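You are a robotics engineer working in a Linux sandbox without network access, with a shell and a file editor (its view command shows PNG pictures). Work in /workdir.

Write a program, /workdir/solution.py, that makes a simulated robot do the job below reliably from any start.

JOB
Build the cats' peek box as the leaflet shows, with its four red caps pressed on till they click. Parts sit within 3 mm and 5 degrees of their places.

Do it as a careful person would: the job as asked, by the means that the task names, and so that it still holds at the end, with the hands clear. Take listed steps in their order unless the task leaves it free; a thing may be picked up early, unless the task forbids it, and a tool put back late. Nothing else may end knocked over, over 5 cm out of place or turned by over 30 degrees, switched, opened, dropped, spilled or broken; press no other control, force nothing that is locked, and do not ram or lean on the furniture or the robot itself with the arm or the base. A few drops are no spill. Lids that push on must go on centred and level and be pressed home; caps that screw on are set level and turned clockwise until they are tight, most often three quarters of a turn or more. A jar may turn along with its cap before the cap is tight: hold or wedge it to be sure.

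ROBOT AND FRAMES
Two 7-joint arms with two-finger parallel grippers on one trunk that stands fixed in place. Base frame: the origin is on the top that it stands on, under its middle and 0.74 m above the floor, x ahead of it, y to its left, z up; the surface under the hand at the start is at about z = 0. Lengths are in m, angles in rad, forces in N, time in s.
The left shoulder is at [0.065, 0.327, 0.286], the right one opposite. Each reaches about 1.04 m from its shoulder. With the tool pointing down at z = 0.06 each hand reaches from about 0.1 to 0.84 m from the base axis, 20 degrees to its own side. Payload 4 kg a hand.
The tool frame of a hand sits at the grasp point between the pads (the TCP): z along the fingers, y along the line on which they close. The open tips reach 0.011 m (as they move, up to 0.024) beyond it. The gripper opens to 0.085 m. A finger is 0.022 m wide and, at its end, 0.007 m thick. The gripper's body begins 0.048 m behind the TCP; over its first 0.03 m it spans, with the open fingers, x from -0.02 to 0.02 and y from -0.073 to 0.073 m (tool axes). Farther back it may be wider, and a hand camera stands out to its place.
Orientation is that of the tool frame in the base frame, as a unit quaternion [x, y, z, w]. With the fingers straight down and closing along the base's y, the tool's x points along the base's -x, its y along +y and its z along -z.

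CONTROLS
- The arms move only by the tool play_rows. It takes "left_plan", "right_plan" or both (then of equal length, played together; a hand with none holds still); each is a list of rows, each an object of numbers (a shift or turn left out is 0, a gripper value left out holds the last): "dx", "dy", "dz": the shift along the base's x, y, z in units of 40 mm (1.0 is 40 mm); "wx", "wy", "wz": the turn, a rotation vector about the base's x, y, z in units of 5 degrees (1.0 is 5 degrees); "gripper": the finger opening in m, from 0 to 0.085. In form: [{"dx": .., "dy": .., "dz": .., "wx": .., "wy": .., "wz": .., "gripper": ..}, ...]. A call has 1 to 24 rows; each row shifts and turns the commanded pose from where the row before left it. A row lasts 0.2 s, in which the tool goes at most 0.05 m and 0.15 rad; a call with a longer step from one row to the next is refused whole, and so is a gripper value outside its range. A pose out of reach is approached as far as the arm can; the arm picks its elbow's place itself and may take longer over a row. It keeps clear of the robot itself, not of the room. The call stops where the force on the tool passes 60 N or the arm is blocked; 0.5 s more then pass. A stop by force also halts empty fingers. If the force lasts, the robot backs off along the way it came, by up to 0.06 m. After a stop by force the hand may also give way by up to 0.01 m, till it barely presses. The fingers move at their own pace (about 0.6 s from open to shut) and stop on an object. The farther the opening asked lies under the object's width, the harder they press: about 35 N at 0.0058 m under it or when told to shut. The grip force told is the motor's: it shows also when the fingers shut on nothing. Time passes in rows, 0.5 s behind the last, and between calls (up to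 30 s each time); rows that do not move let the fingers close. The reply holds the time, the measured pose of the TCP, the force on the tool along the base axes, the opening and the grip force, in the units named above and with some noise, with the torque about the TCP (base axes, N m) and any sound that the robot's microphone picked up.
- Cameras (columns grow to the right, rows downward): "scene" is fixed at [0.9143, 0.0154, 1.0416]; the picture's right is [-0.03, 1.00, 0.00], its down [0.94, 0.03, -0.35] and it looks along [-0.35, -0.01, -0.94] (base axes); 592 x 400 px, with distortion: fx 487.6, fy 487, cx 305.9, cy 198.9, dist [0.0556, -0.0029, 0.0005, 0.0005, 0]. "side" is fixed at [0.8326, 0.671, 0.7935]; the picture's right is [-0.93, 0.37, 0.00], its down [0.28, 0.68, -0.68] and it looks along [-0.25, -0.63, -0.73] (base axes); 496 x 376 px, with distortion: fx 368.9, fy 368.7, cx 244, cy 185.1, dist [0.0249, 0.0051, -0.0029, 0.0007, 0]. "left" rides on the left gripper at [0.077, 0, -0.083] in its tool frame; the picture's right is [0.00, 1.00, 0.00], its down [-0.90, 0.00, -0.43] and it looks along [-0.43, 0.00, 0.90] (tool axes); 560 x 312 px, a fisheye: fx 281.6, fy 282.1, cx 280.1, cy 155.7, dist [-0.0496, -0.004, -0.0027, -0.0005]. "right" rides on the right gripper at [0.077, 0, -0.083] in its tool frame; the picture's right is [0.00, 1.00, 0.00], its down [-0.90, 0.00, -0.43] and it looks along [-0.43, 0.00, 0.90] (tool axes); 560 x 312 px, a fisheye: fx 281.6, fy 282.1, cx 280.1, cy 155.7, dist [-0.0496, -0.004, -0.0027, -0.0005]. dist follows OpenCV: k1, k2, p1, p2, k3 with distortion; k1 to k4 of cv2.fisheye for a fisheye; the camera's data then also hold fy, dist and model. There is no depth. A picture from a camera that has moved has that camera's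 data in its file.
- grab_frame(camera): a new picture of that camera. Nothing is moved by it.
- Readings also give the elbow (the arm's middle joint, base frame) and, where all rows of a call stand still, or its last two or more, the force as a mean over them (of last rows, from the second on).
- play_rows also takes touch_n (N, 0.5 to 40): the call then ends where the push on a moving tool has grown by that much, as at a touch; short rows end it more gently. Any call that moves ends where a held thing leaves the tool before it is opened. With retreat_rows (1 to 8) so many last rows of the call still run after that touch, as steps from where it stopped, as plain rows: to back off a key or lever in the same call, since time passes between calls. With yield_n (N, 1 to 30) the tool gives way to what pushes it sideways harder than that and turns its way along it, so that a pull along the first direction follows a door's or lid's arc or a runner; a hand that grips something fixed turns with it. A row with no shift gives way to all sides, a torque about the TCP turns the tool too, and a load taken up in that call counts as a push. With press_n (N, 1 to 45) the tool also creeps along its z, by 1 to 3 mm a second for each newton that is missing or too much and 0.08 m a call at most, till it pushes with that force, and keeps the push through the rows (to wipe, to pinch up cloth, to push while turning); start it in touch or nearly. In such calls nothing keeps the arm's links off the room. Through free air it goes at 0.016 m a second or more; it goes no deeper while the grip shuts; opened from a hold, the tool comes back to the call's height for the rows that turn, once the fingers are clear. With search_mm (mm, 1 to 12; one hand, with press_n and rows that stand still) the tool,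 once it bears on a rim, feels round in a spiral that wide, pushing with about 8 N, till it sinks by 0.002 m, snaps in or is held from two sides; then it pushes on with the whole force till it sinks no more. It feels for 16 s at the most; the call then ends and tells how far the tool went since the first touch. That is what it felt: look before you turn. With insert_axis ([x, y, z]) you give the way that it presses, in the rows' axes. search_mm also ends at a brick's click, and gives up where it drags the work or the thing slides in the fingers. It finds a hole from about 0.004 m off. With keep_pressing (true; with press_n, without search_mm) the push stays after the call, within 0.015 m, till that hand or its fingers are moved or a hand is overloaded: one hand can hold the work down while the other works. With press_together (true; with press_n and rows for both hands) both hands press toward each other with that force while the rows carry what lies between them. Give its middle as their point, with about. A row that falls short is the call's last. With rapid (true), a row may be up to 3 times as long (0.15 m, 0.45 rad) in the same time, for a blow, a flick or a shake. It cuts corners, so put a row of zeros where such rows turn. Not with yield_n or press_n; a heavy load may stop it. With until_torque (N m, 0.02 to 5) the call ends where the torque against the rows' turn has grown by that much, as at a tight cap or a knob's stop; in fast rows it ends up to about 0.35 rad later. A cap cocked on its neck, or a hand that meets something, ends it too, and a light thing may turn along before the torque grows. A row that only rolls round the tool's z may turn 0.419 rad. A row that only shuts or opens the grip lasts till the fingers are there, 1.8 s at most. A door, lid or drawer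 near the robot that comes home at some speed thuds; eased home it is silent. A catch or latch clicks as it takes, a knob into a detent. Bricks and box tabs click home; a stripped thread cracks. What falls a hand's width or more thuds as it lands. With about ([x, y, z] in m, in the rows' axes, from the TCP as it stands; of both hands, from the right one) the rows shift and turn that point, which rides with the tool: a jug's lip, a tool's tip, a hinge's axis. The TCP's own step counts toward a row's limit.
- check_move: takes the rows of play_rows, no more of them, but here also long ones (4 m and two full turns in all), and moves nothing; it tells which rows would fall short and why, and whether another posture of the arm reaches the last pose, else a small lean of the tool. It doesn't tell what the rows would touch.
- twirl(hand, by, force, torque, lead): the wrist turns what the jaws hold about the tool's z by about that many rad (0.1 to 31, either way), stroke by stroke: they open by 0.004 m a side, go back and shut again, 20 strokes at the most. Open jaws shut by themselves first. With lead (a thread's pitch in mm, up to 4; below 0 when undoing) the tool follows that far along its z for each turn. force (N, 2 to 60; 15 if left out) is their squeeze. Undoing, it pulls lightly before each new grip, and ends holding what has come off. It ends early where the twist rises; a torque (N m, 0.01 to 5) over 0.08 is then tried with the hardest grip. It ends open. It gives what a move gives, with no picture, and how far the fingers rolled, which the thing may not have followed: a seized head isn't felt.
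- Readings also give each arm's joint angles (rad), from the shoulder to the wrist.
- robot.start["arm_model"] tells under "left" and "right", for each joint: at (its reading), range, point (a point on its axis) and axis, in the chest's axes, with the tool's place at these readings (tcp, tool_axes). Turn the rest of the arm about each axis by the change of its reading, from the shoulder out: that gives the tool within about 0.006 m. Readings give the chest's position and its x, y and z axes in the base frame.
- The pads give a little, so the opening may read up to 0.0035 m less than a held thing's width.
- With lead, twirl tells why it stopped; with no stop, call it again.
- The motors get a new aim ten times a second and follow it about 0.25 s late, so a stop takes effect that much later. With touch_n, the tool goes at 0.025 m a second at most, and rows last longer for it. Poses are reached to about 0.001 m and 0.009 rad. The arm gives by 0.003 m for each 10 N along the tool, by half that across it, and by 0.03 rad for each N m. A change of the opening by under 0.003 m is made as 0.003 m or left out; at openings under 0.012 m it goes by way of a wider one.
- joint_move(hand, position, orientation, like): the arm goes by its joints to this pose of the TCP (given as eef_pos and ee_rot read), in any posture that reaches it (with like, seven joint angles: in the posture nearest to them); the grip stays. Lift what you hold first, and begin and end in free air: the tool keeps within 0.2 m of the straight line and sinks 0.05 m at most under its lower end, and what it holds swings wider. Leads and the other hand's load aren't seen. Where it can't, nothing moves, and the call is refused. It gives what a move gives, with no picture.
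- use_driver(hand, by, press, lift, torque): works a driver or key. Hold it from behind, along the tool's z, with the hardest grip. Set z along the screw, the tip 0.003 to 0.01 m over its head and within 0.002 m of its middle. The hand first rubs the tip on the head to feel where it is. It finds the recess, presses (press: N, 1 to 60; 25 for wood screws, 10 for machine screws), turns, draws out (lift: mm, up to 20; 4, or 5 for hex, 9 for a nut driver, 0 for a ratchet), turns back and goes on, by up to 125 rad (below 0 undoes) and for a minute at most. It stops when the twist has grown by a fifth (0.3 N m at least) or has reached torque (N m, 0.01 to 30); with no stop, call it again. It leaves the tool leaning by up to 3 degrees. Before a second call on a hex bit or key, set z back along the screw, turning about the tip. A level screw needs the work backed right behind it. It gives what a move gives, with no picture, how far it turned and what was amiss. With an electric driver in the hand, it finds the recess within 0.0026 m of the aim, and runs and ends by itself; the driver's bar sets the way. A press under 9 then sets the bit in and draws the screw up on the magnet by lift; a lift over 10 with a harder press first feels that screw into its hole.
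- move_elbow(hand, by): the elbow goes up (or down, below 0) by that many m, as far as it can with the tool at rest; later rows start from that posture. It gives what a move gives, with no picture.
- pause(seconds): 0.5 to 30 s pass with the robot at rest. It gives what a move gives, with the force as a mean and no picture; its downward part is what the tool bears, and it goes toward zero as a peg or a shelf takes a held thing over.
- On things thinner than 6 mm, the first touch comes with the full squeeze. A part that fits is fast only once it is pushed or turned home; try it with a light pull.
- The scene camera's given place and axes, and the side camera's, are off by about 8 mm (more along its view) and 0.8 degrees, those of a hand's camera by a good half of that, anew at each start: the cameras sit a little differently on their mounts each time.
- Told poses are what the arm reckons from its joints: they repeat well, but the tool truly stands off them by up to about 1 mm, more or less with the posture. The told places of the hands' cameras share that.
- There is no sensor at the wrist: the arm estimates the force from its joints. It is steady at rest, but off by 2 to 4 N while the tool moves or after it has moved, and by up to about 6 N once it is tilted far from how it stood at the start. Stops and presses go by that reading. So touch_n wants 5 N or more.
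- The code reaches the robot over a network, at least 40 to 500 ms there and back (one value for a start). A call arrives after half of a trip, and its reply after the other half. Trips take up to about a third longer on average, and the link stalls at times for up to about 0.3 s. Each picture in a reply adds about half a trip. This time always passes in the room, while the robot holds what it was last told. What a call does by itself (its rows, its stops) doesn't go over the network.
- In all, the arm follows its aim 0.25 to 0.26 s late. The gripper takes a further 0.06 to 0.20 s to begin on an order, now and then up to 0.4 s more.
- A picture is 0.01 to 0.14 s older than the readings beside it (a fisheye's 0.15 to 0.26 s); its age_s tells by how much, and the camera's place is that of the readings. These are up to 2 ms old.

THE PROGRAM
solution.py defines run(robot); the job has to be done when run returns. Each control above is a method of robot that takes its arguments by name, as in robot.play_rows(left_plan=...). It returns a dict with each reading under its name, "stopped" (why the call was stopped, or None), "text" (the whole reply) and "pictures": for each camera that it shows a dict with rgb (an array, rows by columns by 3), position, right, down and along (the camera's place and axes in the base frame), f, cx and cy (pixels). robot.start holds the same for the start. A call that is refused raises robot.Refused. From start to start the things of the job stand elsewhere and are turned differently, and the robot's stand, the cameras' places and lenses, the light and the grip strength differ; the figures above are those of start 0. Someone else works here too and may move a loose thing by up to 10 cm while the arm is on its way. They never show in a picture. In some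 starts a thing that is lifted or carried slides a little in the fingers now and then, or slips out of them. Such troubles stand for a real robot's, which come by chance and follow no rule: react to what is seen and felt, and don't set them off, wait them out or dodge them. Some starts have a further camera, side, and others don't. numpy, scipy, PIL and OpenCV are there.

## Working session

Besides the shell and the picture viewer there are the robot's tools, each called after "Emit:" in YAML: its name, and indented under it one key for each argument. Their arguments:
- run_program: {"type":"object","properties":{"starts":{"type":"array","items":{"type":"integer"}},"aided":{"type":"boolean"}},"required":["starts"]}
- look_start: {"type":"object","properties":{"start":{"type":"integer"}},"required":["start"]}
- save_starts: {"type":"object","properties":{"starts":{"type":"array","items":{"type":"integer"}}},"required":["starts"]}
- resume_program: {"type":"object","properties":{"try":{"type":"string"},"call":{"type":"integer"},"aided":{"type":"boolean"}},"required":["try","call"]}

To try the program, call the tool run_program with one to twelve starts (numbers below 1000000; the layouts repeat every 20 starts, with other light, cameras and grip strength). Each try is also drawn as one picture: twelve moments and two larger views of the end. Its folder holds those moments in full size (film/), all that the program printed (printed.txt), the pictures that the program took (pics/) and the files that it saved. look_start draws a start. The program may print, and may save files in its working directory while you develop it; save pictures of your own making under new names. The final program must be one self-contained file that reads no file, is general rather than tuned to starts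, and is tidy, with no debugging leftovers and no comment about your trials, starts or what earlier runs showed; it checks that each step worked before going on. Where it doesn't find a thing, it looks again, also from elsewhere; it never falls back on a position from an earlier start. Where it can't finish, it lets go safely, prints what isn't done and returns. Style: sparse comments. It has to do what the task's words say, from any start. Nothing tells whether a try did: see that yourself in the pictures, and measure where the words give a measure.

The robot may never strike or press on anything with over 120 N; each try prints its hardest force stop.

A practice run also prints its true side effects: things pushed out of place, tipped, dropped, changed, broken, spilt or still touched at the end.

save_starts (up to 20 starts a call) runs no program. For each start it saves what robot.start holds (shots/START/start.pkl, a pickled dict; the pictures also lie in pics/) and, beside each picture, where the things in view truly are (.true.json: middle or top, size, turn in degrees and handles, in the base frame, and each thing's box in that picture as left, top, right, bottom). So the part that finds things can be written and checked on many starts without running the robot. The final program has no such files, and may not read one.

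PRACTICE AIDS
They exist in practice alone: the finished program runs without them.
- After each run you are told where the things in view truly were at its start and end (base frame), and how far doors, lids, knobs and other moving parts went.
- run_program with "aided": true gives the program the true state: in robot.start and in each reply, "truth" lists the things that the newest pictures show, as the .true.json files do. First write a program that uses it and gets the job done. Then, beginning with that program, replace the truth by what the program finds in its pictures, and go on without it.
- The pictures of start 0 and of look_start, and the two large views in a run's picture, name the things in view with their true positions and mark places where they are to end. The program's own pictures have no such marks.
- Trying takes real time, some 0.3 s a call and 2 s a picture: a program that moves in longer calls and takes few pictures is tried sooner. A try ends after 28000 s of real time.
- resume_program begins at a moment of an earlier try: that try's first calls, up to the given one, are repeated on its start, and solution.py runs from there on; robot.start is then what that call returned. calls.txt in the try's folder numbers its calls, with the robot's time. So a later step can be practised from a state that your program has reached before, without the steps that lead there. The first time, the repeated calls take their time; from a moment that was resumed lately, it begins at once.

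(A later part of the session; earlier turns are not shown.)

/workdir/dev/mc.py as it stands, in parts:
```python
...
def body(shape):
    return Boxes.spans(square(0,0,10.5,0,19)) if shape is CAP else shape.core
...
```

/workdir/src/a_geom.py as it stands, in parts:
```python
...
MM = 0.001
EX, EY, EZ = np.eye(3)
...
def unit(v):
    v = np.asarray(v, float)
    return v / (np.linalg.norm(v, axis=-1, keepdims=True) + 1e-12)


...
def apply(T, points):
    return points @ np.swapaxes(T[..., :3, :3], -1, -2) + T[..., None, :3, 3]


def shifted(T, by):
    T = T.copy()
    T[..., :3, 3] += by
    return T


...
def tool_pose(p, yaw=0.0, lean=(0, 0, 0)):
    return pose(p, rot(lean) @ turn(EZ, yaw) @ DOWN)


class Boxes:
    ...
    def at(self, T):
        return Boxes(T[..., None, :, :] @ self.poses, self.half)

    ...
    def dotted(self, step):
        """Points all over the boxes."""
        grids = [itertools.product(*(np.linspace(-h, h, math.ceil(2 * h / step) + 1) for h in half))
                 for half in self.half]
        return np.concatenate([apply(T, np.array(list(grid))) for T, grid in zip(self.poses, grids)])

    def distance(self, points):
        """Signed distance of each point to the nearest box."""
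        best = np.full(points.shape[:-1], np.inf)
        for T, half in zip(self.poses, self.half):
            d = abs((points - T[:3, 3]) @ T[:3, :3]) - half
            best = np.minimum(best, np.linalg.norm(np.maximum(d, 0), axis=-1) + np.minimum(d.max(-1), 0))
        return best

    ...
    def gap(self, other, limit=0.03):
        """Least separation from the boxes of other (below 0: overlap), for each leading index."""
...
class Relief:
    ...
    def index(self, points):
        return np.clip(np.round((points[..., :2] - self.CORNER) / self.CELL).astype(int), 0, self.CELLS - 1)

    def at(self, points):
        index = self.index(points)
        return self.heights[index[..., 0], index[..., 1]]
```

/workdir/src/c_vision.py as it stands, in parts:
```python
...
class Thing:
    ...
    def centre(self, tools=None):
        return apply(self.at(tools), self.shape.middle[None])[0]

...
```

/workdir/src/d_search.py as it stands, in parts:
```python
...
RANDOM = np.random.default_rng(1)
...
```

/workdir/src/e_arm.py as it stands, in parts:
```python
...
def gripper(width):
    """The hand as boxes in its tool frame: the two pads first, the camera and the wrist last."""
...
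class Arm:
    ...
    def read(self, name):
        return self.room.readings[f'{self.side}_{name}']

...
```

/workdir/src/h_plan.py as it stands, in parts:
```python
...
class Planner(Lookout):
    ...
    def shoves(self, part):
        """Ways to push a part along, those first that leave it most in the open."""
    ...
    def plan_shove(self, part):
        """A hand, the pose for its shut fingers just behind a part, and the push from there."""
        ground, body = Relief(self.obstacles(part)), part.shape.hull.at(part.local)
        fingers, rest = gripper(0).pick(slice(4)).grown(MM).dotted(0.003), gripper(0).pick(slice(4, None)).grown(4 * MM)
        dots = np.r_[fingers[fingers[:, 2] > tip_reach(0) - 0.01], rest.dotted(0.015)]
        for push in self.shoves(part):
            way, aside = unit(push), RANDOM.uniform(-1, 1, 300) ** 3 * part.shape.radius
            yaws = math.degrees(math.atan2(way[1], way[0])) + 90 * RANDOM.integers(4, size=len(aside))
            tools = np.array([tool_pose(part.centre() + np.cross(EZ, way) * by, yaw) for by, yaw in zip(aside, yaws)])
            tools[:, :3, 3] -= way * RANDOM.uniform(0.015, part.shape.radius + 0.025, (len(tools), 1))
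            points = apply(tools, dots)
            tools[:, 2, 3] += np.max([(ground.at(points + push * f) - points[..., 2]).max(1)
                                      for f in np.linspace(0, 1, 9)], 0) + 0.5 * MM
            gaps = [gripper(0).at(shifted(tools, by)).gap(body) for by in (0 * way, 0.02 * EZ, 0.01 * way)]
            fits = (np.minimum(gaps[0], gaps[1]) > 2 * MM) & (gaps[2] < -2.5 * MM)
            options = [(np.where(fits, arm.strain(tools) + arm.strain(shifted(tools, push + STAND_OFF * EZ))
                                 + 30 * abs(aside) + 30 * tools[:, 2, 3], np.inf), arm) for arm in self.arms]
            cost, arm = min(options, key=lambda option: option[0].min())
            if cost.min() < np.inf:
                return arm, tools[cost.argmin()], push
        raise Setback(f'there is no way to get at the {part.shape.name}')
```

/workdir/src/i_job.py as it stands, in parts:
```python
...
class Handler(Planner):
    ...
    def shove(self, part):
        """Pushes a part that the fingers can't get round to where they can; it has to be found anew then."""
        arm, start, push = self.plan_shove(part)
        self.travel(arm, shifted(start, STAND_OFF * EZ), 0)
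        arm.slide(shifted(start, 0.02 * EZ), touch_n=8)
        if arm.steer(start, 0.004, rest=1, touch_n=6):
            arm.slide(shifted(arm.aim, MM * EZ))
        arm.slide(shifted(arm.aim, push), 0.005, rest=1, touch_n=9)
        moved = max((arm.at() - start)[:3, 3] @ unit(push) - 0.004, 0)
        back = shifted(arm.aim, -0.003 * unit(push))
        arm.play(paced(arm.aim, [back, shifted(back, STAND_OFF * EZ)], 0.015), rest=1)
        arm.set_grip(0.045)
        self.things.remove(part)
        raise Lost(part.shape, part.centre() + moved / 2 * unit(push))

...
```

```bash
cd /workdir && python3 - <<'E'
p='src/h_plan.py'; s=open(p).read()
old=s[s.index("        for push in self.shoves(part):"):s.index("            options = [(np.where(fits")]
new='''        outline = body.dotted(0.005)
        for push in self.shoves(part):
            way = unit(push)
            spots = RANDOM.choice(outline, 3000) - way * RANDOM.uniform(0.009, 0.022, (3000, 1))
            spots = spots[np.argsort(body.distance(spots) < 0.008, kind='stable')[:200]]
            aside = (spots - part.centre()) @ np.cross(EZ, way)
            yaws = math.degrees(math.atan2(way[1], way[0])) + 90 * RANDOM.integers(4, size=len(spots))
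            tools = np.array([tool_pose(spot, yaw) for spot, yaw in zip(spots, yaws)])
            points = apply(tools, dots)
            tools[:, 2, 3] += np.max([(ground.at(points + (push + 0.005 * way) * f) - points[..., 2]).max(1)
                                      for f in np.linspace(0, 1, 9)], 0) + 0.5 * MM
            gaps = [gripper(0).at(shifted(tools, by)).gap(body) for by in (0 * way, 0.02 * EZ, 0.015 * way)]
            fits = (np.minimum(gaps[0], gaps[1]) > 2 * MM) & (gaps[2] < -2.5 * MM)
'''
s=s.replace(old,new).replace("return arm, tools[cost.argmin()], push","return arm, tools[cost.argmin()], push + 0.005 * way"); open(p,'w').write(s)
p='src/i_job.py'; s=open(p).read()
s=s.replace("        moved = max((arm.at() - start)[:3, 3] @ unit(push) - 0.004, 0)\n","").replace("part.centre() + moved / 2 * unit(push))","part.centre() + push / 2)"); open(p,'w').write(s)
E
python3 dev/p1.py 025_start290 88 'long wall'; export OMP_NUM_THREADS=1; (timeout 540 python3 dev/mc.py 1 400 > /tmp/mc1.txt &  timeout 540 python3 dev/mc.py 2 400 > /tmp/mc2.txt; wait); cat /tmp/mc[12].txt | wc -l; grep -cE "regrasp" /tmp/mc[12].txt; grep -hE "shove|DEAD|STUCK" /tmp/mc[12].txt | cut -c1-170
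```

```text
plan 5.5521074828540895 [0.38 0.1  0.01] True [('right', array([ 0.  , 16.36, 28.5 ])), ('left', array([60.  ,  0.  , -5.92]))] 1.3
opening 0.07450438630244999
right [378.44 206.94  35.26] [ -0. -75.   0.] 0.3
right [374.56 -10.46  35.16] [ 0. 85.  0.] 0.4
left [388.81  -8.43  35.16] [ 0. 85.  0.] 0.3
449
/tmp/mc1.txt:15
/tmp/mc2.txt:17
1 6 022_start291 11 long divider [699 179  11] - z [-1.   0.   0.3] shove70 shove26 shove80 shove20 shove10 shove20 shove20 shove28 STUCK 8s
1 8 025_start288 162 cap [620  -3  20] - z [ 0.2  1.  -0. ] shove40 shove30 ok3 4s
1 14 025_start296 243 cap [495 313  21] - z [0.5 0.9 0. ] shove60 shove70 ok3 9s
1 19 025_start284 127 lid [320 -15  21] - z [-0.1 -0.   1. ] shove2 shove30 shove60 shove70 DEAD 22s
1 29 022_start280 59 long wall [366  88  13] - z [1.  0.2 0.2] shove10 shove36 ok6 5s
1 40 025_start284 105 short wall [682  34  18] - z [-0.9 -0.4  0.3] shove20 ok5 1s
1 44 022_start293 59 post [633 110  23] - z [-0.8 -0.6  0. ] shove80 ok4 2s
1 50 022_start281 27 post [ 630 -401   13] - z [-0.  1.  0.] shove56 ok3 1s
1 51 022_start286 57 post [477  85  39] box z [-0.1  1.   0. ] DEAD 6s
1 58 022_start281 67 long wall [353 306  10] - z [-1.  -0.2 -0.2] shove80 DEAD 11s
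1 62 025_start290 46 post [523  -7  38] box z [-0.1 -1.   0. ] shove20 ok3 1s
1 64 025_start289 62 post [448   2  39] box z [-1.  -0.2  0. ] shove70 ok4 6s
1 83 025_start292 130 cap [548  66 100] box z [ 0.1 -1.   0. ] shove50 ok3 3s
1 88 025_start290 87 long wall [336  99  10] - z [-0.8  0.6 -0.1] shove12 shove40 shove20 DEAD 17s
1 91 025_start296 261 cap [382 249  21] - z [-0.  1.  0.] shove20 shove60 shove70 shove70 shove20 shove20 shove80 regrasp2 8s
1 92 022_start291 129 cap [602 -34  19] - z [-0.  0. -1.] shove80 shove80 ok5 8s
1 98 022_start293 107 post [621 209  23] - z [-0. -1.  0.] shove50 ok4 5s
1 102 025_start288 170 cap [614 141  20] - z [ 0.9 -0.4 -0. ] shove70 ok5 2s
1 103 022_start295 198 cap [528 116  20] - z [-0.9 -0.4 -0. ] shove40 regrasp0 4s
1 105 025_start282 156 cap [620  48  20] - z [ 0.3  0.9 -0. ] shove60 shove20 shove70 shove30 shove30 shove30 ok4 14s
1 112 025_start296 233 cap [562 320  21] - z [-0.7 -0.8 -0. ] shove70 ok6 6s
1 113 022_start298 102 post [526 -99  39] box z [ 0.3 -1.   0. ] shove80 ok2 1s
1 122 025_start297 152 cap [604 100  20] - z [-0.5  0.8  0. ] shove50 DEAD 12s
1 131 022_start291 52 post [546 -89  38] box z [0.4 0.9 0. ] shove20 shove20 ok7 8s
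1 132 025_start287 141 cap [598  33  20] - z [ 1.   0.2 -0. ] shove80 ok4 5s
1 135 022_start286 27 post [ 542 -314   19] - z [0.2 1.  0.2] shove20 ok4 3s
1 151 022_start281 57 post [537  15  39] box z [-0.2 -1.   0. ] shove20 ok6 4s
1 156 022_start293 172 post [563 255  23] - z [-0.6 -0.8  0. ] shove70 ok4 2s
1 163 025_start282 33 post [607 -45  23] - z [-0.9 -0.5  0. ] shove70 ok4 2s
1 166 022_start293 235 cap [615 110  20] - z [-0.2  1.  -0. ] shove30 shove20 shove60 ok3 8s
1 171 025_start290 240 long wall [358 132  11] - z [1.  0.  0.3] shove12 shove10 shove20 shove30 DEAD 10s
1 174 025_start292 130 cap [613 -72  20] - z [-0.9  0.4 -0. ] shove80 shove60 regrasp1 11s
1 175 025_start287 27 post [ 682 -286   22] - z [0.3 0.9 0. ] shove20 ok4 2s
1 180 022_start298 234 cap [650 -58  20] - z [-0.5 -0.9  0. ] shove50 shove50 shove40 shove20 shove20 shove30 shove20 shove20 STUCK 10s
1 186 022_start280 136 cap [716 188  10] - z [ 0.4 -0.9 -0. ] shove20 ok7 4s
1 199 022_start291 62 long wall [464  58  50] box z [ 0.5 -0.3  0.8] shove6 ok6 2s
1 204 025_start287 46 post [ 533 -103   39] box z [0.5 0.9 0. ] shove26 shove80 ok4 7s
1 213 025_start287 141 cap [601  26  19] - z [ 0. -0. -1.] shove80 ok5 6s
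1 219 022_start293 235 cap [620 142  20] - z [ 0.6 -0.8  0. ] shove20 shove80 shove70 ok6 11s
1 221 022_start283 148 short divider [519 -39  56] box z [-0.  0.  1.] shove12 ok1 6s
1 226 022_start280 27 post [479 -63  22] - z [ 0.9 -0.5  0. ] shove70 ok5 2s
2 5 025_start287 141 cap [616  34  20] - z [-0.9 -0.4 -0. ] shove40 regrasp2 5s
2 12 022_start298 95 post [ 583 -203   29] - z [-1.  -0.3 -0. ] shove16 ok5 1s
2 16 025_start290 141 long wall [360  26  11] - z [ 1.  -0.2  0.2] shove50 shove80 shove20 DEAD 13s
2 18 025_start290 60 long wall [473 343  38] - z [ 0.3  0.  -0.9] shove80 ok1 1s
2 20 022_start299 145 cap [637 114  20] - z [-0. -1. -0.] shove80 shove80 shove40 shove70 regrasp1 12s
2 30 022_start291 139 cap [601 -89  20] - z [ 0.1 -1.  -0. ] shove40 shove80 shove80 ok6 15s
2 42 022_start299 27 post [ 586 -153   22] - z [0.5 0.9 0. ] shove44 ok7 2s
2 46 025_start287 141 cap [644 -84  20] - z [-0.1 -1.   0. ] shove20 shove30 shove30 regrasp2 6s
2 56 025_start292 156 cap [ 578 -158   20] - z [ 1.  -0.2 -0. ] shove70 ok5 4s
2 60 022_start283 157 post [535  31  43] box z [-0.2 -1.   0. ] DEAD 9s
2 62 022_start291 151 cap [611   4  20] - z [0.2 1.  0. ] shove50 shove80 ok3 8s
2 63 022_start291 27 post [522 -69  38] box z [-0.2  1.  -0. ] shove6 ok6 8s
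2 66 025_start284 151 cap [542 181 100] box z [-0.8  0.6  0. ] shove50 ok4 3s
2 69 022_start283 157 post [461  26  38] box z [0.2 1.  0. ] DEAD 7s
2 71 025_start288 27 post [ 584 -117   22] - z [0.1 1.  0. ] shove30 shove20 shove20 shove20 shove30 shove80 ok6 12s
2 74 022_start283 150 post [527 -69  38] box z [-0.1  1.   0. ] DEAD 8s
2 77 025_start289 157 cap [712  99  10] - z [ 0.2  1.  -0. ] shove30 ok4 2s
2 93 022_start299 46 post [512 -57  22] - z [ 1.  -0.3  0. ] shove80 shove30 ok4 4s
2 103 022_start283 154 post [610  28  22] - z [-0.1 -1.   0. ] shove60 shove30 regrasp0 4s
2 104 022_start283 154 post [532  31  43] box z [-0.5  0.9 -0. ] DEAD 7s
2 109 025_start296 58 post [589 -56  26] - z [ 0.8 -0.6 -0. ] shove70 ok8 1s
2 110 025_start292 42 post [ 537 -160   22] - z [-0.9 -0.4  0. ] shove60 shove80 ok5 3s
2 116 025_start287 153 cap [608 -12  19] - z [ 0. -0.  1.] shove80 ok1 5s
2 120 025_start288 39 post [447 110  39] box z [ 1.  -0.1  0. ] shove80 ok4 4s
2 124 022_start299 39 post [516 -63  22] - z [-0.9  0.4  0. ] shove50 shove20 shove14 shove20 shove20 shove20 shove20 shove20 STUCK 14s
2 133 025_start296 212 post [467 237  39] box z [-0.5 -0.9  0. ] DEAD 11s
2 139 025_start282 24 short divider [534 345  39] - z [ 0.3 -0.   0.9] shove80 ok0 1s
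2 140 022_start286 110 short wall [529  56  43] box z [-0.9  0.   0.5] shove0 shove6 shove0 shove0 ok6 6s
2 142 022_start291 139 cap [554 147  20] - z [ 1.  -0.2  0. ] shove80 ok4 3s
2 143 022_start281 156 cap [712  45  10] - z [ 0.6 -0.8  0. ] shove20 regrasp1 2s
2 144 025_start290 174 long wall [367 145  13] - z [1.  0.2 0.1] shove20 shove70 shove60 shove42 shove30 DEAD 14s
2 146 022_start291 52 post [ 558 -161   22] - z [0.9 0.3 0. ] shove50 ok5 1s
2 147 025_start290 119 long wall [362 190  12] - z [-0.7  0.7  0. ] shove8 ok5 2s
2 148 025_start292 156 cap [712  -9  10] - z [-0.6  0.8 -0. ] shove60 ok3 2s
2 161 025_start292 139 cap [674  86  20] - z [ 0.5 -0.8  0. ] shove50 ok4 5s
2 174 022_start286 80 long wall [360 367  12] - z [ 0.9 -0.5  0.1] shove6 ok5 2s
2 175 025_start292 162 cap [605 -30  20] - z [0.5 0.9 0. ] shove60 shove80 shove50 ok5 9s
2 187 025_start288 53 post [506 -54  22] - z [-1.  -0.1 -0. ] shove70 shove80 ok4 4s
2 189 022_start295 198 cap [445 121  20] - z [ 0.9 -0.5  0. ] shove80 shove70 regrasp1 6s
2 202 025_start296 212 post [529 225  39] box z [0.3 1.  0. ] DEAD 9s
2 204 025_start294 153 cap [711 -32  10] - z [-0.4  0.9 -0. ] shove30 ok4 2s
2 213 022_start291 145 cap [624  88  20] - z [ 0.9 -0.5  0. ] shove40 ok5 2s
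2 216 025_start288 152 cap [577 223  20] - z [-1.  -0.1  0. ] shove40 ok5 3s
```

```bash
cd /workdir && awk -F'[][ ]' '$2>=640 && $2<=920' runs/025_start296/log.txt | grep -vE "sits .* True|      lower|play_rows stopped.*touch" | cut -c1-215 | head -90
```

```text
[646 1192] inspect lid True +2 0.82 448 [ 464 -105   18] z[-0. -0.  1.] yaw90 true[ 0.8 -0.2 -0.1] yaw90.0 tilt0 #141
[646 1192] PLAN lid 0.0 [ 464 -105   18] z[-0. -0.  1.] yaw90 seat [ 0.  0. 74.] left [ 0  0 34] z[ 0.  0. -1.] yaw150 lean 0 0 cpu 0.2 #142
[651 1202] take left err [-0.1  -0.1   0.45 -0.21 -0.3  -0.1 ] true[ 0.9 -0.1 -0.3] yaw90.0 tilt0
[652 1203]    width 0.0216 34.0 [-0.5, 0.6, 0.3]
[655 1209]     play_rows stopped in row 17 (left hand): the held thing left the tool
[655 1209] PRINT Setback: lost a lid
[655 1209] == review  #143
[668 1230] register 0.72 [-0.1  0.  -0.  -0. ]
[668 1230] == hunt lid #154
[682 1260] cand lid [((0.71), [556, -32, 36])] #155
[682 1260] cand lid [((0.79), [556, -31, 12]), ((0.7), [556, -32, 36]), ((0.7), [556, -32, 36]), ((0.69), [556, -32, 36])] #156
[682 1260] inspect lid True +0 0.79 569 [556 -32  27] z[ 0.02  0.   -1.  ] yaw4 true[ 0.5 -0.5 24.2] yaw-176.0 tilt1 #157
[682 1260] == add lid #158
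[689 1281] inspect lid True +2 0.85 432 [556 -32  27] z[ 0.02  0.   -1.  ] yaw4 true[ 0.6 -0.4 24.2] yaw-176.0 tilt1 #159
[689 1281] PLAN lid NO SEAT inf [556 -32  27] z[ 0.02  0.   -1.  ] yaw4 true[ 0.6 -0.4 24.2] yaw-176.0 tilt1 #160
[689 1281] SHOVE left [422  17  45] z[ 0.  0. -1.] yaw50 [ 45.96 -38.57   0.  ] cpu 0.5
[696 1297] PRINT Setback: lost a lid
[696 1297] == review  #161
[709 1319] register 0.71 [ 0.  0. -0.  0.]
[709 1319] == hunt lid #172
[723 1350] cand lid [((0.59), [559, -33, 36]), ((0.59), [559, -33, 35])] #173
[723 1350] cand lid [((0.63), [559, -33, 36]), ((0.59), [559, -33, 36]), ((0.59), [559, -33, 36])] #174
[723 1350] inspect lid True +0 0.63 426 [559 -33  21] z[-0.02 -0.    1.  ] yaw-176 true[ 1.1 -0.2 -0.1] yaw-176.0 tilt1 #175
[723 1350] == add lid #176
[733 1381] inspect lid True +2 0.76 365 [559 -33  21] z[-0.02 -0.    1.  ] yaw-176 true[ 0.9 -0.2  0.4] yaw-176.0 tilt1 #177
[733 1381] PLAN lid 0.0 [559 -33  21] z[-0.02 -0.    1.  ] yaw-176 seat [ 0.  0. 74.] left [ 0  0 34] z[ 0.  0. -1.] yaw120 lean 1 0 cpu 0.1 #178
[738 1390] take left err [-0.15 -0.32 -1.13 -0.17  0.21  0.29] true[ 0.9 -0.  -0.1] yaw-176.0 tilt1
[739 1392]    width 0.0216 35.4 [0.5, 1.1, 1.0]
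[747 1408] gauge [0.77 0.66 0.72] inhand [-0.3 -0.3  0.1  0.1  0.1 -0.2] floor [ 0.   2.4 -0.3 -0. ] obs [ 0.6 -1.  -0.5] err [ 0.1 -2.6 32.7 -0.  -0.1 -0.1] #179
[750 1411] gauge [0.71 0.62 0.72] inhand [-0.3 -0.4  0.2  0.1  0.2 -0.1] floor [-0.3  0.4 -0.4 -0. ] obs [ 1.  -0.9 -0. ] err [-0.1 -0.7 24.8  0.  -0.2  0.3] #180
[755 1417] gauge [0.73 0.61 0.73] inhand [-0.3 -0.4  0.2 -0.1  0.4 -0.1] floor [-0.1 -0.   0.1  0. ] obs [ 1.1 -1.1 -0.2] err [ 0.4  0.2 15.8 -0.   0.  -0.3] #181
[755 1417]       lift [15.84 15.85]
[758 1420] gauge [0.72 0.61 0.72] inhand [-0.3 -0.4  0.2 -0.1  0.4 -0. ] floor [-0.  -0.  -0.1  0. ] obs [ 0.9 -1.  -0.1] err [ 0.4  0.1 21.1  0.   0.  -0.3] #182
[762 1425] gauge [0.74 0.61 0.73] inhand [-0.3 -0.3  0.2 -0.1  0.3  0.1] floor [ 0.1  0.1  0.2 -0. ] obs [ 1.  -0.8 -0.1] err [ 0.3  0.1 15.6 -0.1  0.   0.1] #183
[762 1425]       lift [15.5  15.89]
[765 1428] gauge [0.72 0.59 0.72] inhand [-0.3 -0.3  0.1 -0.1  0.3  0.2] floor [ 0.  -0.1 -0.1 -0. ] obs [ 0.9 -0.9 -0.1] err [ 0.5 -0.5 21.5 -0.1  0.  -0.1] #184
[769 1432] gauge [0.74 0.62 0.73] inhand [-0.3 -0.3  0.1 -0.1  0.3  0.3] floor [-0.  -0.  -0.1 -0. ] obs [ 1.1 -0.9 -0.1] err [ 0.6 -0.2 15.5 -0.2  0.  -0.1] #185
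[769 1432]       lift [15.25 15.88]
[772 1435] gauge [0.72 0.59 0.71] inhand [-0.3 -0.4  0.1 -0.1  0.3  0.3] floor [ 0.   0.1  0.2 -0. ] obs [ 0.9 -0.7 -0.1] err [ 0.5 -0.5 21.3 -0.1  0.  -0.1] #186
[776 1440] gauge [0.73 0.6  0.72] inhand [-0.3 -0.3  0.  -0.1  0.3  0.4] floor [-0.2 -0.1 -0.1  0. ] obs [ 1.1 -0.8 -0.1] err [-0.5  0.3 15.8 -0.  -0.  -0.3] #187
[776 1440]       lift [15.66 15.8 ]
[779 1443] gauge [0.71 0.59 0.71] inhand [-0.3 -0.3  0.  -0.1  0.3  0.4] floor [ 0.  -0.1 -0.1  0. ] obs [ 1.1 -1.1 -0.1] err [-0.8  0.3 21.  -0.1  0.  -0.3] #188
[783 1448] gauge [0.68 0.55 0.72] inhand [-0.4  0.1 -0.1 -1.2 -0.2  0.7] floor [ 0.3 -1.6  0.5  0.2] obs [ 1.  -0.7 -2.1] err [ 0.2 -0.6 10.4 -1.9 -0.9 -0.1] #189
[783 1448]       lift [ 5.11 12.81]
[786 1452] gauge [0.71 0.61 0.7 ] inhand [-0.4 -0.  -0.2 -1.2 -0.1  0.8] floor [ 0.1  1.5 -0.2 -0.2] obs [ 0.5 -0.7 -0.3] err [-0.3 -1.  24.3 -1.  -0.4 -0.1] #190
[786 1452] THREAD lid 15 tries 6
[786 1452] PRINT Setback: the lid does not go in
[786 1452]       lift [21.69 25.72]
[787 1455] == review  #191
[806 1484] register 0.73 [-0.1  0.8  0.1 -0. ]
[806 1484] sits short wall False [ 0.7  1.7  0.1 -0.7 -0.1  0.9] misfit 3.4 [  0.44 158.49] lead 106 true[ 1.1 -2.9  0.3] yaw0.0 tilt0 #192
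[806 1484] sits long wall False [ 0.5  0.6 -0.5  0.1  0.2  0.2] misfit 1.3 [  0.49 252.6 ] lead 122 true[ 1.  -1.9 -0.6] yaw-90.0 tilt0 #194
[806 1484] sits long wall False [ 0.6  0.  -1.7  0.4  0.3  0.6] misfit 3.0 [  0.1  188.39] lead 43 true[ 1.  -4.  -0.8] yaw-90.0 tilt0 #195
[806 1484] sits post False [ 0.4 -0.1  1.9 -0.   0.1  0.2] misfit 2.0 [ 0.1  99.03] lead -8 true[ 1.1 -3.  -0.1] yaw-180.0 tilt0 #197
[806 1484] sits short divider False [ 0.3  1.3 -0.5  0.2 -0.   0.2] misfit 1.6 [  0.46 298.99] lead 0 true[ 1.  -3.   0.3] yaw-180.0 tilt0 #200
[806 1484] sits long divider False [ 0.6  0.2  0.  -0.1 -0.2 -0. ] misfit 0.7 [  0.31 272.06] lead -2 true[ 1.  -4.  -0.7] yaw-90.0 tilt0 #201
[806 1484] PRINT Setback: the box has come apart
[806 1484] == set_down  #202
[814 1507] == review  #203
[827 1534] register 0.67 [ 0.2 -3.   0.3 -0. ]
[827 1534] == add long divider #208
[834 1549] inspect long divider True +2 0.73 5 [500 179  22] z[-0.  0.  1.] yaw-90 true[ 0.6 -0.2 -0.7] yaw-90.0 tilt0 #209
[834 1549] == add short divider #210
[844 1566] inspect short divider True +3 0.77 7 [500 179  23] z[0. 0. 1.] yaw-180 true[ 0.6  0.7 -0.4] yaw-180.0 tilt0 #211
[844 1566] == add post #212
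[854 1586] cand post [((0.67), [567, 276, 57]), ((0.67), [567, 276, 57])] #213
[854 1586] inspect post True +3 0.67 25 [567 276  15] z[ 0. -0.  1.] yaw179 true[ 0.9  0.6 -0.2] yaw-180.0 tilt0 #214
[854 1586] == add long wall #215
[861 1603] inspect long wall True +2 0.84 254 [434 181  26] z[ 0. -0.  1.] yaw-90 true[ 0.3  0.4 -0.7] yaw-90.0 tilt0 #216
[861 1603] == add long wall #217
[868 1615] inspect long wall True +2 0.86 275 [567 179  26] z[ 0. -0.  1.] yaw-90 true[ 0.5 -0.2 -0.7] yaw-90.0 tilt0 #218
[868 1615] == add short wall #219
[875 1627] inspect short wall True +2 0.76 210 [500 277  27] z[-0.  0.  1.] yaw180 true[ 0.8  0.  -0.2] yaw0.0 tilt0 #220
[875 1627] == add lid #221
[882 1640] inspect lid True +2 0.8 417 [476 -43  18] z[-0.   -0.09  1.  ] yaw180 true[ 0.6 -0.4  0.4] yaw180.0 tilt5 #222
[882 1640] PLAN lid 0.01 [476 -43  18] z[-0.   -0.09  1.  ] yaw180 seat [ 0.  0. 74.] left [ 0  0 34] z[ 0.  0. -1.] yaw180 lean 5 0 cpu 0.1 #223
[887 1649] take left err [ 0.2  -0.57 -0.45  0.26 -0.32 -0.21] true[ 0.7 -0.3 -0.3] yaw180.0 tilt5
[888 1650]    width 0.022 35.2 [0.7, 1.0, 0.3]
[896 1666] register 0.69 [ 0.   2.7 -0.2 -0. ]
[896 1666] gauge [0.68 0.67 0.69] inhand [-0.6 -0.2  0.  -0.1 -0.2 -0.2] floor [ 0.   2.3 -0.3 -0. ] obs [ 0.6 -1.4 -0.4] err [-0.1 -2.  33.5  0.   0.2  0.4] #224
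[899 1670] register 0.7 [0.1 0.9 0.2 0. ]
[899 1670] gauge [0.61 0.63 0.7 ] inhand [-0.7 -0.2  0.1 -0.  -0.2 -0.2] floor [-0.1  0.1 -0.4  0. ] obs [ 0.5 -1.7 -0. ] err [ 0.3 -0.6 24.2  0.   0.1 -0.2] #225
[904 1679] gauge [0.62 0.4  0.72] inhand [-0.5 -0.2 -0.1 -0.1  0.1 -0.2] floor [0.8 2.  1.1 0.1] obs [-0.8  0.   0.7] err [-0.4 -2.4  7.2 -0.4 -0.   0.1] #226
[904 1679] THREAD lid 15 tries 1
[907 1682] gauge [0.62 0.67 0.72] inhand [-0.6 -0.   0.  -0.2 -0.1 -0.3] floor [-0.4 -1.1 -1.6  0. ] obs [ 0.6 -2.4  0.2] err [ 0.2 -1.   1.9 -0.   0.1  0. ] #227
[910 1685] gauge [0.62 0.71 0.72] inhand [-0.7  0.  -0.  -0.5 -0.2 -0.3] floor [-0.1 -0.8  0.3 -0.1] obs [ 0.8 -2.2 -0.5] err [ 0.4 -0.5  1.2  0.   0.1  0.1] #228
[913 1689] gauge [0.61 0.71 0.73] inhand [-0.5  0.  -0.9 -0.7 -0.5 -0.4] floor [-0.2 -0.2  0.1  0. ] obs [ 1.2 -2.1 -0.8] err [ 0.6 -0.7  0.9  0.1  0.1 -0.1] #229
[917 1694] register 0.73 [0.1 1.8 0.5 0.1]
[917 1694] sits lid False [ 0.5 -2.7  0.6 -0.5 -0.1 -0.2] misfit 3.4 [  0.7  410.95] lead 223 true[ 1.7 -3.  -0.2] yaw90.0 tilt0 #230
[917 1694] == add lid #231
```

```bash
cd /workdir && cat dev/show.py dev/g2.py; python3 dev/show.py 025_start296 179 2
```

```text
# show.py RUN k[,k..] [scale] [raw] : overlays of dumps
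exec(open('/workdir/dev/lib.py').read())
R=Run(sys.argv[1]); sc=int(sys.argv[3]) if len(sys.argv)>3 else 1; ims=[]
for k in map(int,sys.argv[2].split(',')):
    views,things=R.state(k)
    for v in views[-6:]: ims.append(draw(v,[] if 'raw' in sys.argv else [t for t in things if t.shape is not BOARD],things,sc))
mont(ims,cols=2 if sc>1 or len(ims)<5 else 3)
# g2.py RUN k,k : replays single gauges from the previous gauge's state (or the nominal grasp)
exec(open('/workdir/dev/lib.py').read())
R=Run(sys.argv[1]); ims=[]
for k in map(int,sys.argv[2].split(',')):
    J,views=job(R,k); arm=next(a for a in J.arms if a.held); part=arm.held; old=part.local
    if R.D[k-1]['tag']=='gauge': nom=[T for n,T,p in R.D[k-1]['things'] if p==arm.side][0]
    else: nom=min(inv(grasps(part.shape)[0]),key=lambda T:apart(T,old)[0]+apart(T,old)[1]*0.0002+(abs(T[2,2])<0.99)*float(os.environ.get('UP',0)))
    part.local=nom; J.floor.local=[T for n,T,p in R.D[k-1]['things'] if n=='floor'][0]; f=J.floor.local
    for v in views: v.local=np.eye(4)
    t=time.time()
    try: J.gauge(arm,views,True)
    except Setback as e: print(e)
    tr=[x for x in R.D[k]['truth'] or [] if x['name'].endswith(part.shape.name)]; c=part.centre(views[0].tools)
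    tr=min(tr,key=lambda x:np.linalg.norm(x['centre']-c)) if tr else None
    print(k,part.shape.name,'old',mmdeg(offset(old,nom)).round(1),'new',mmdeg(offset(part.local,nom)).round(1),'sup',np.array([support([v],part,J.things)[0] for v in views]),'floor',mmdeg(offset(J.floor.local,f))[[0,1,2,5]].round(1),tr and ((tr['centre']-c).round(4)*1000,tr['tilt']),'%.1f'%(time.time()-t))
    ims+=[draw(v,[t for t in J.things if t.shape is not BOARD],J.things,1) for v in views]
mont(ims[:6],cols=2)
```

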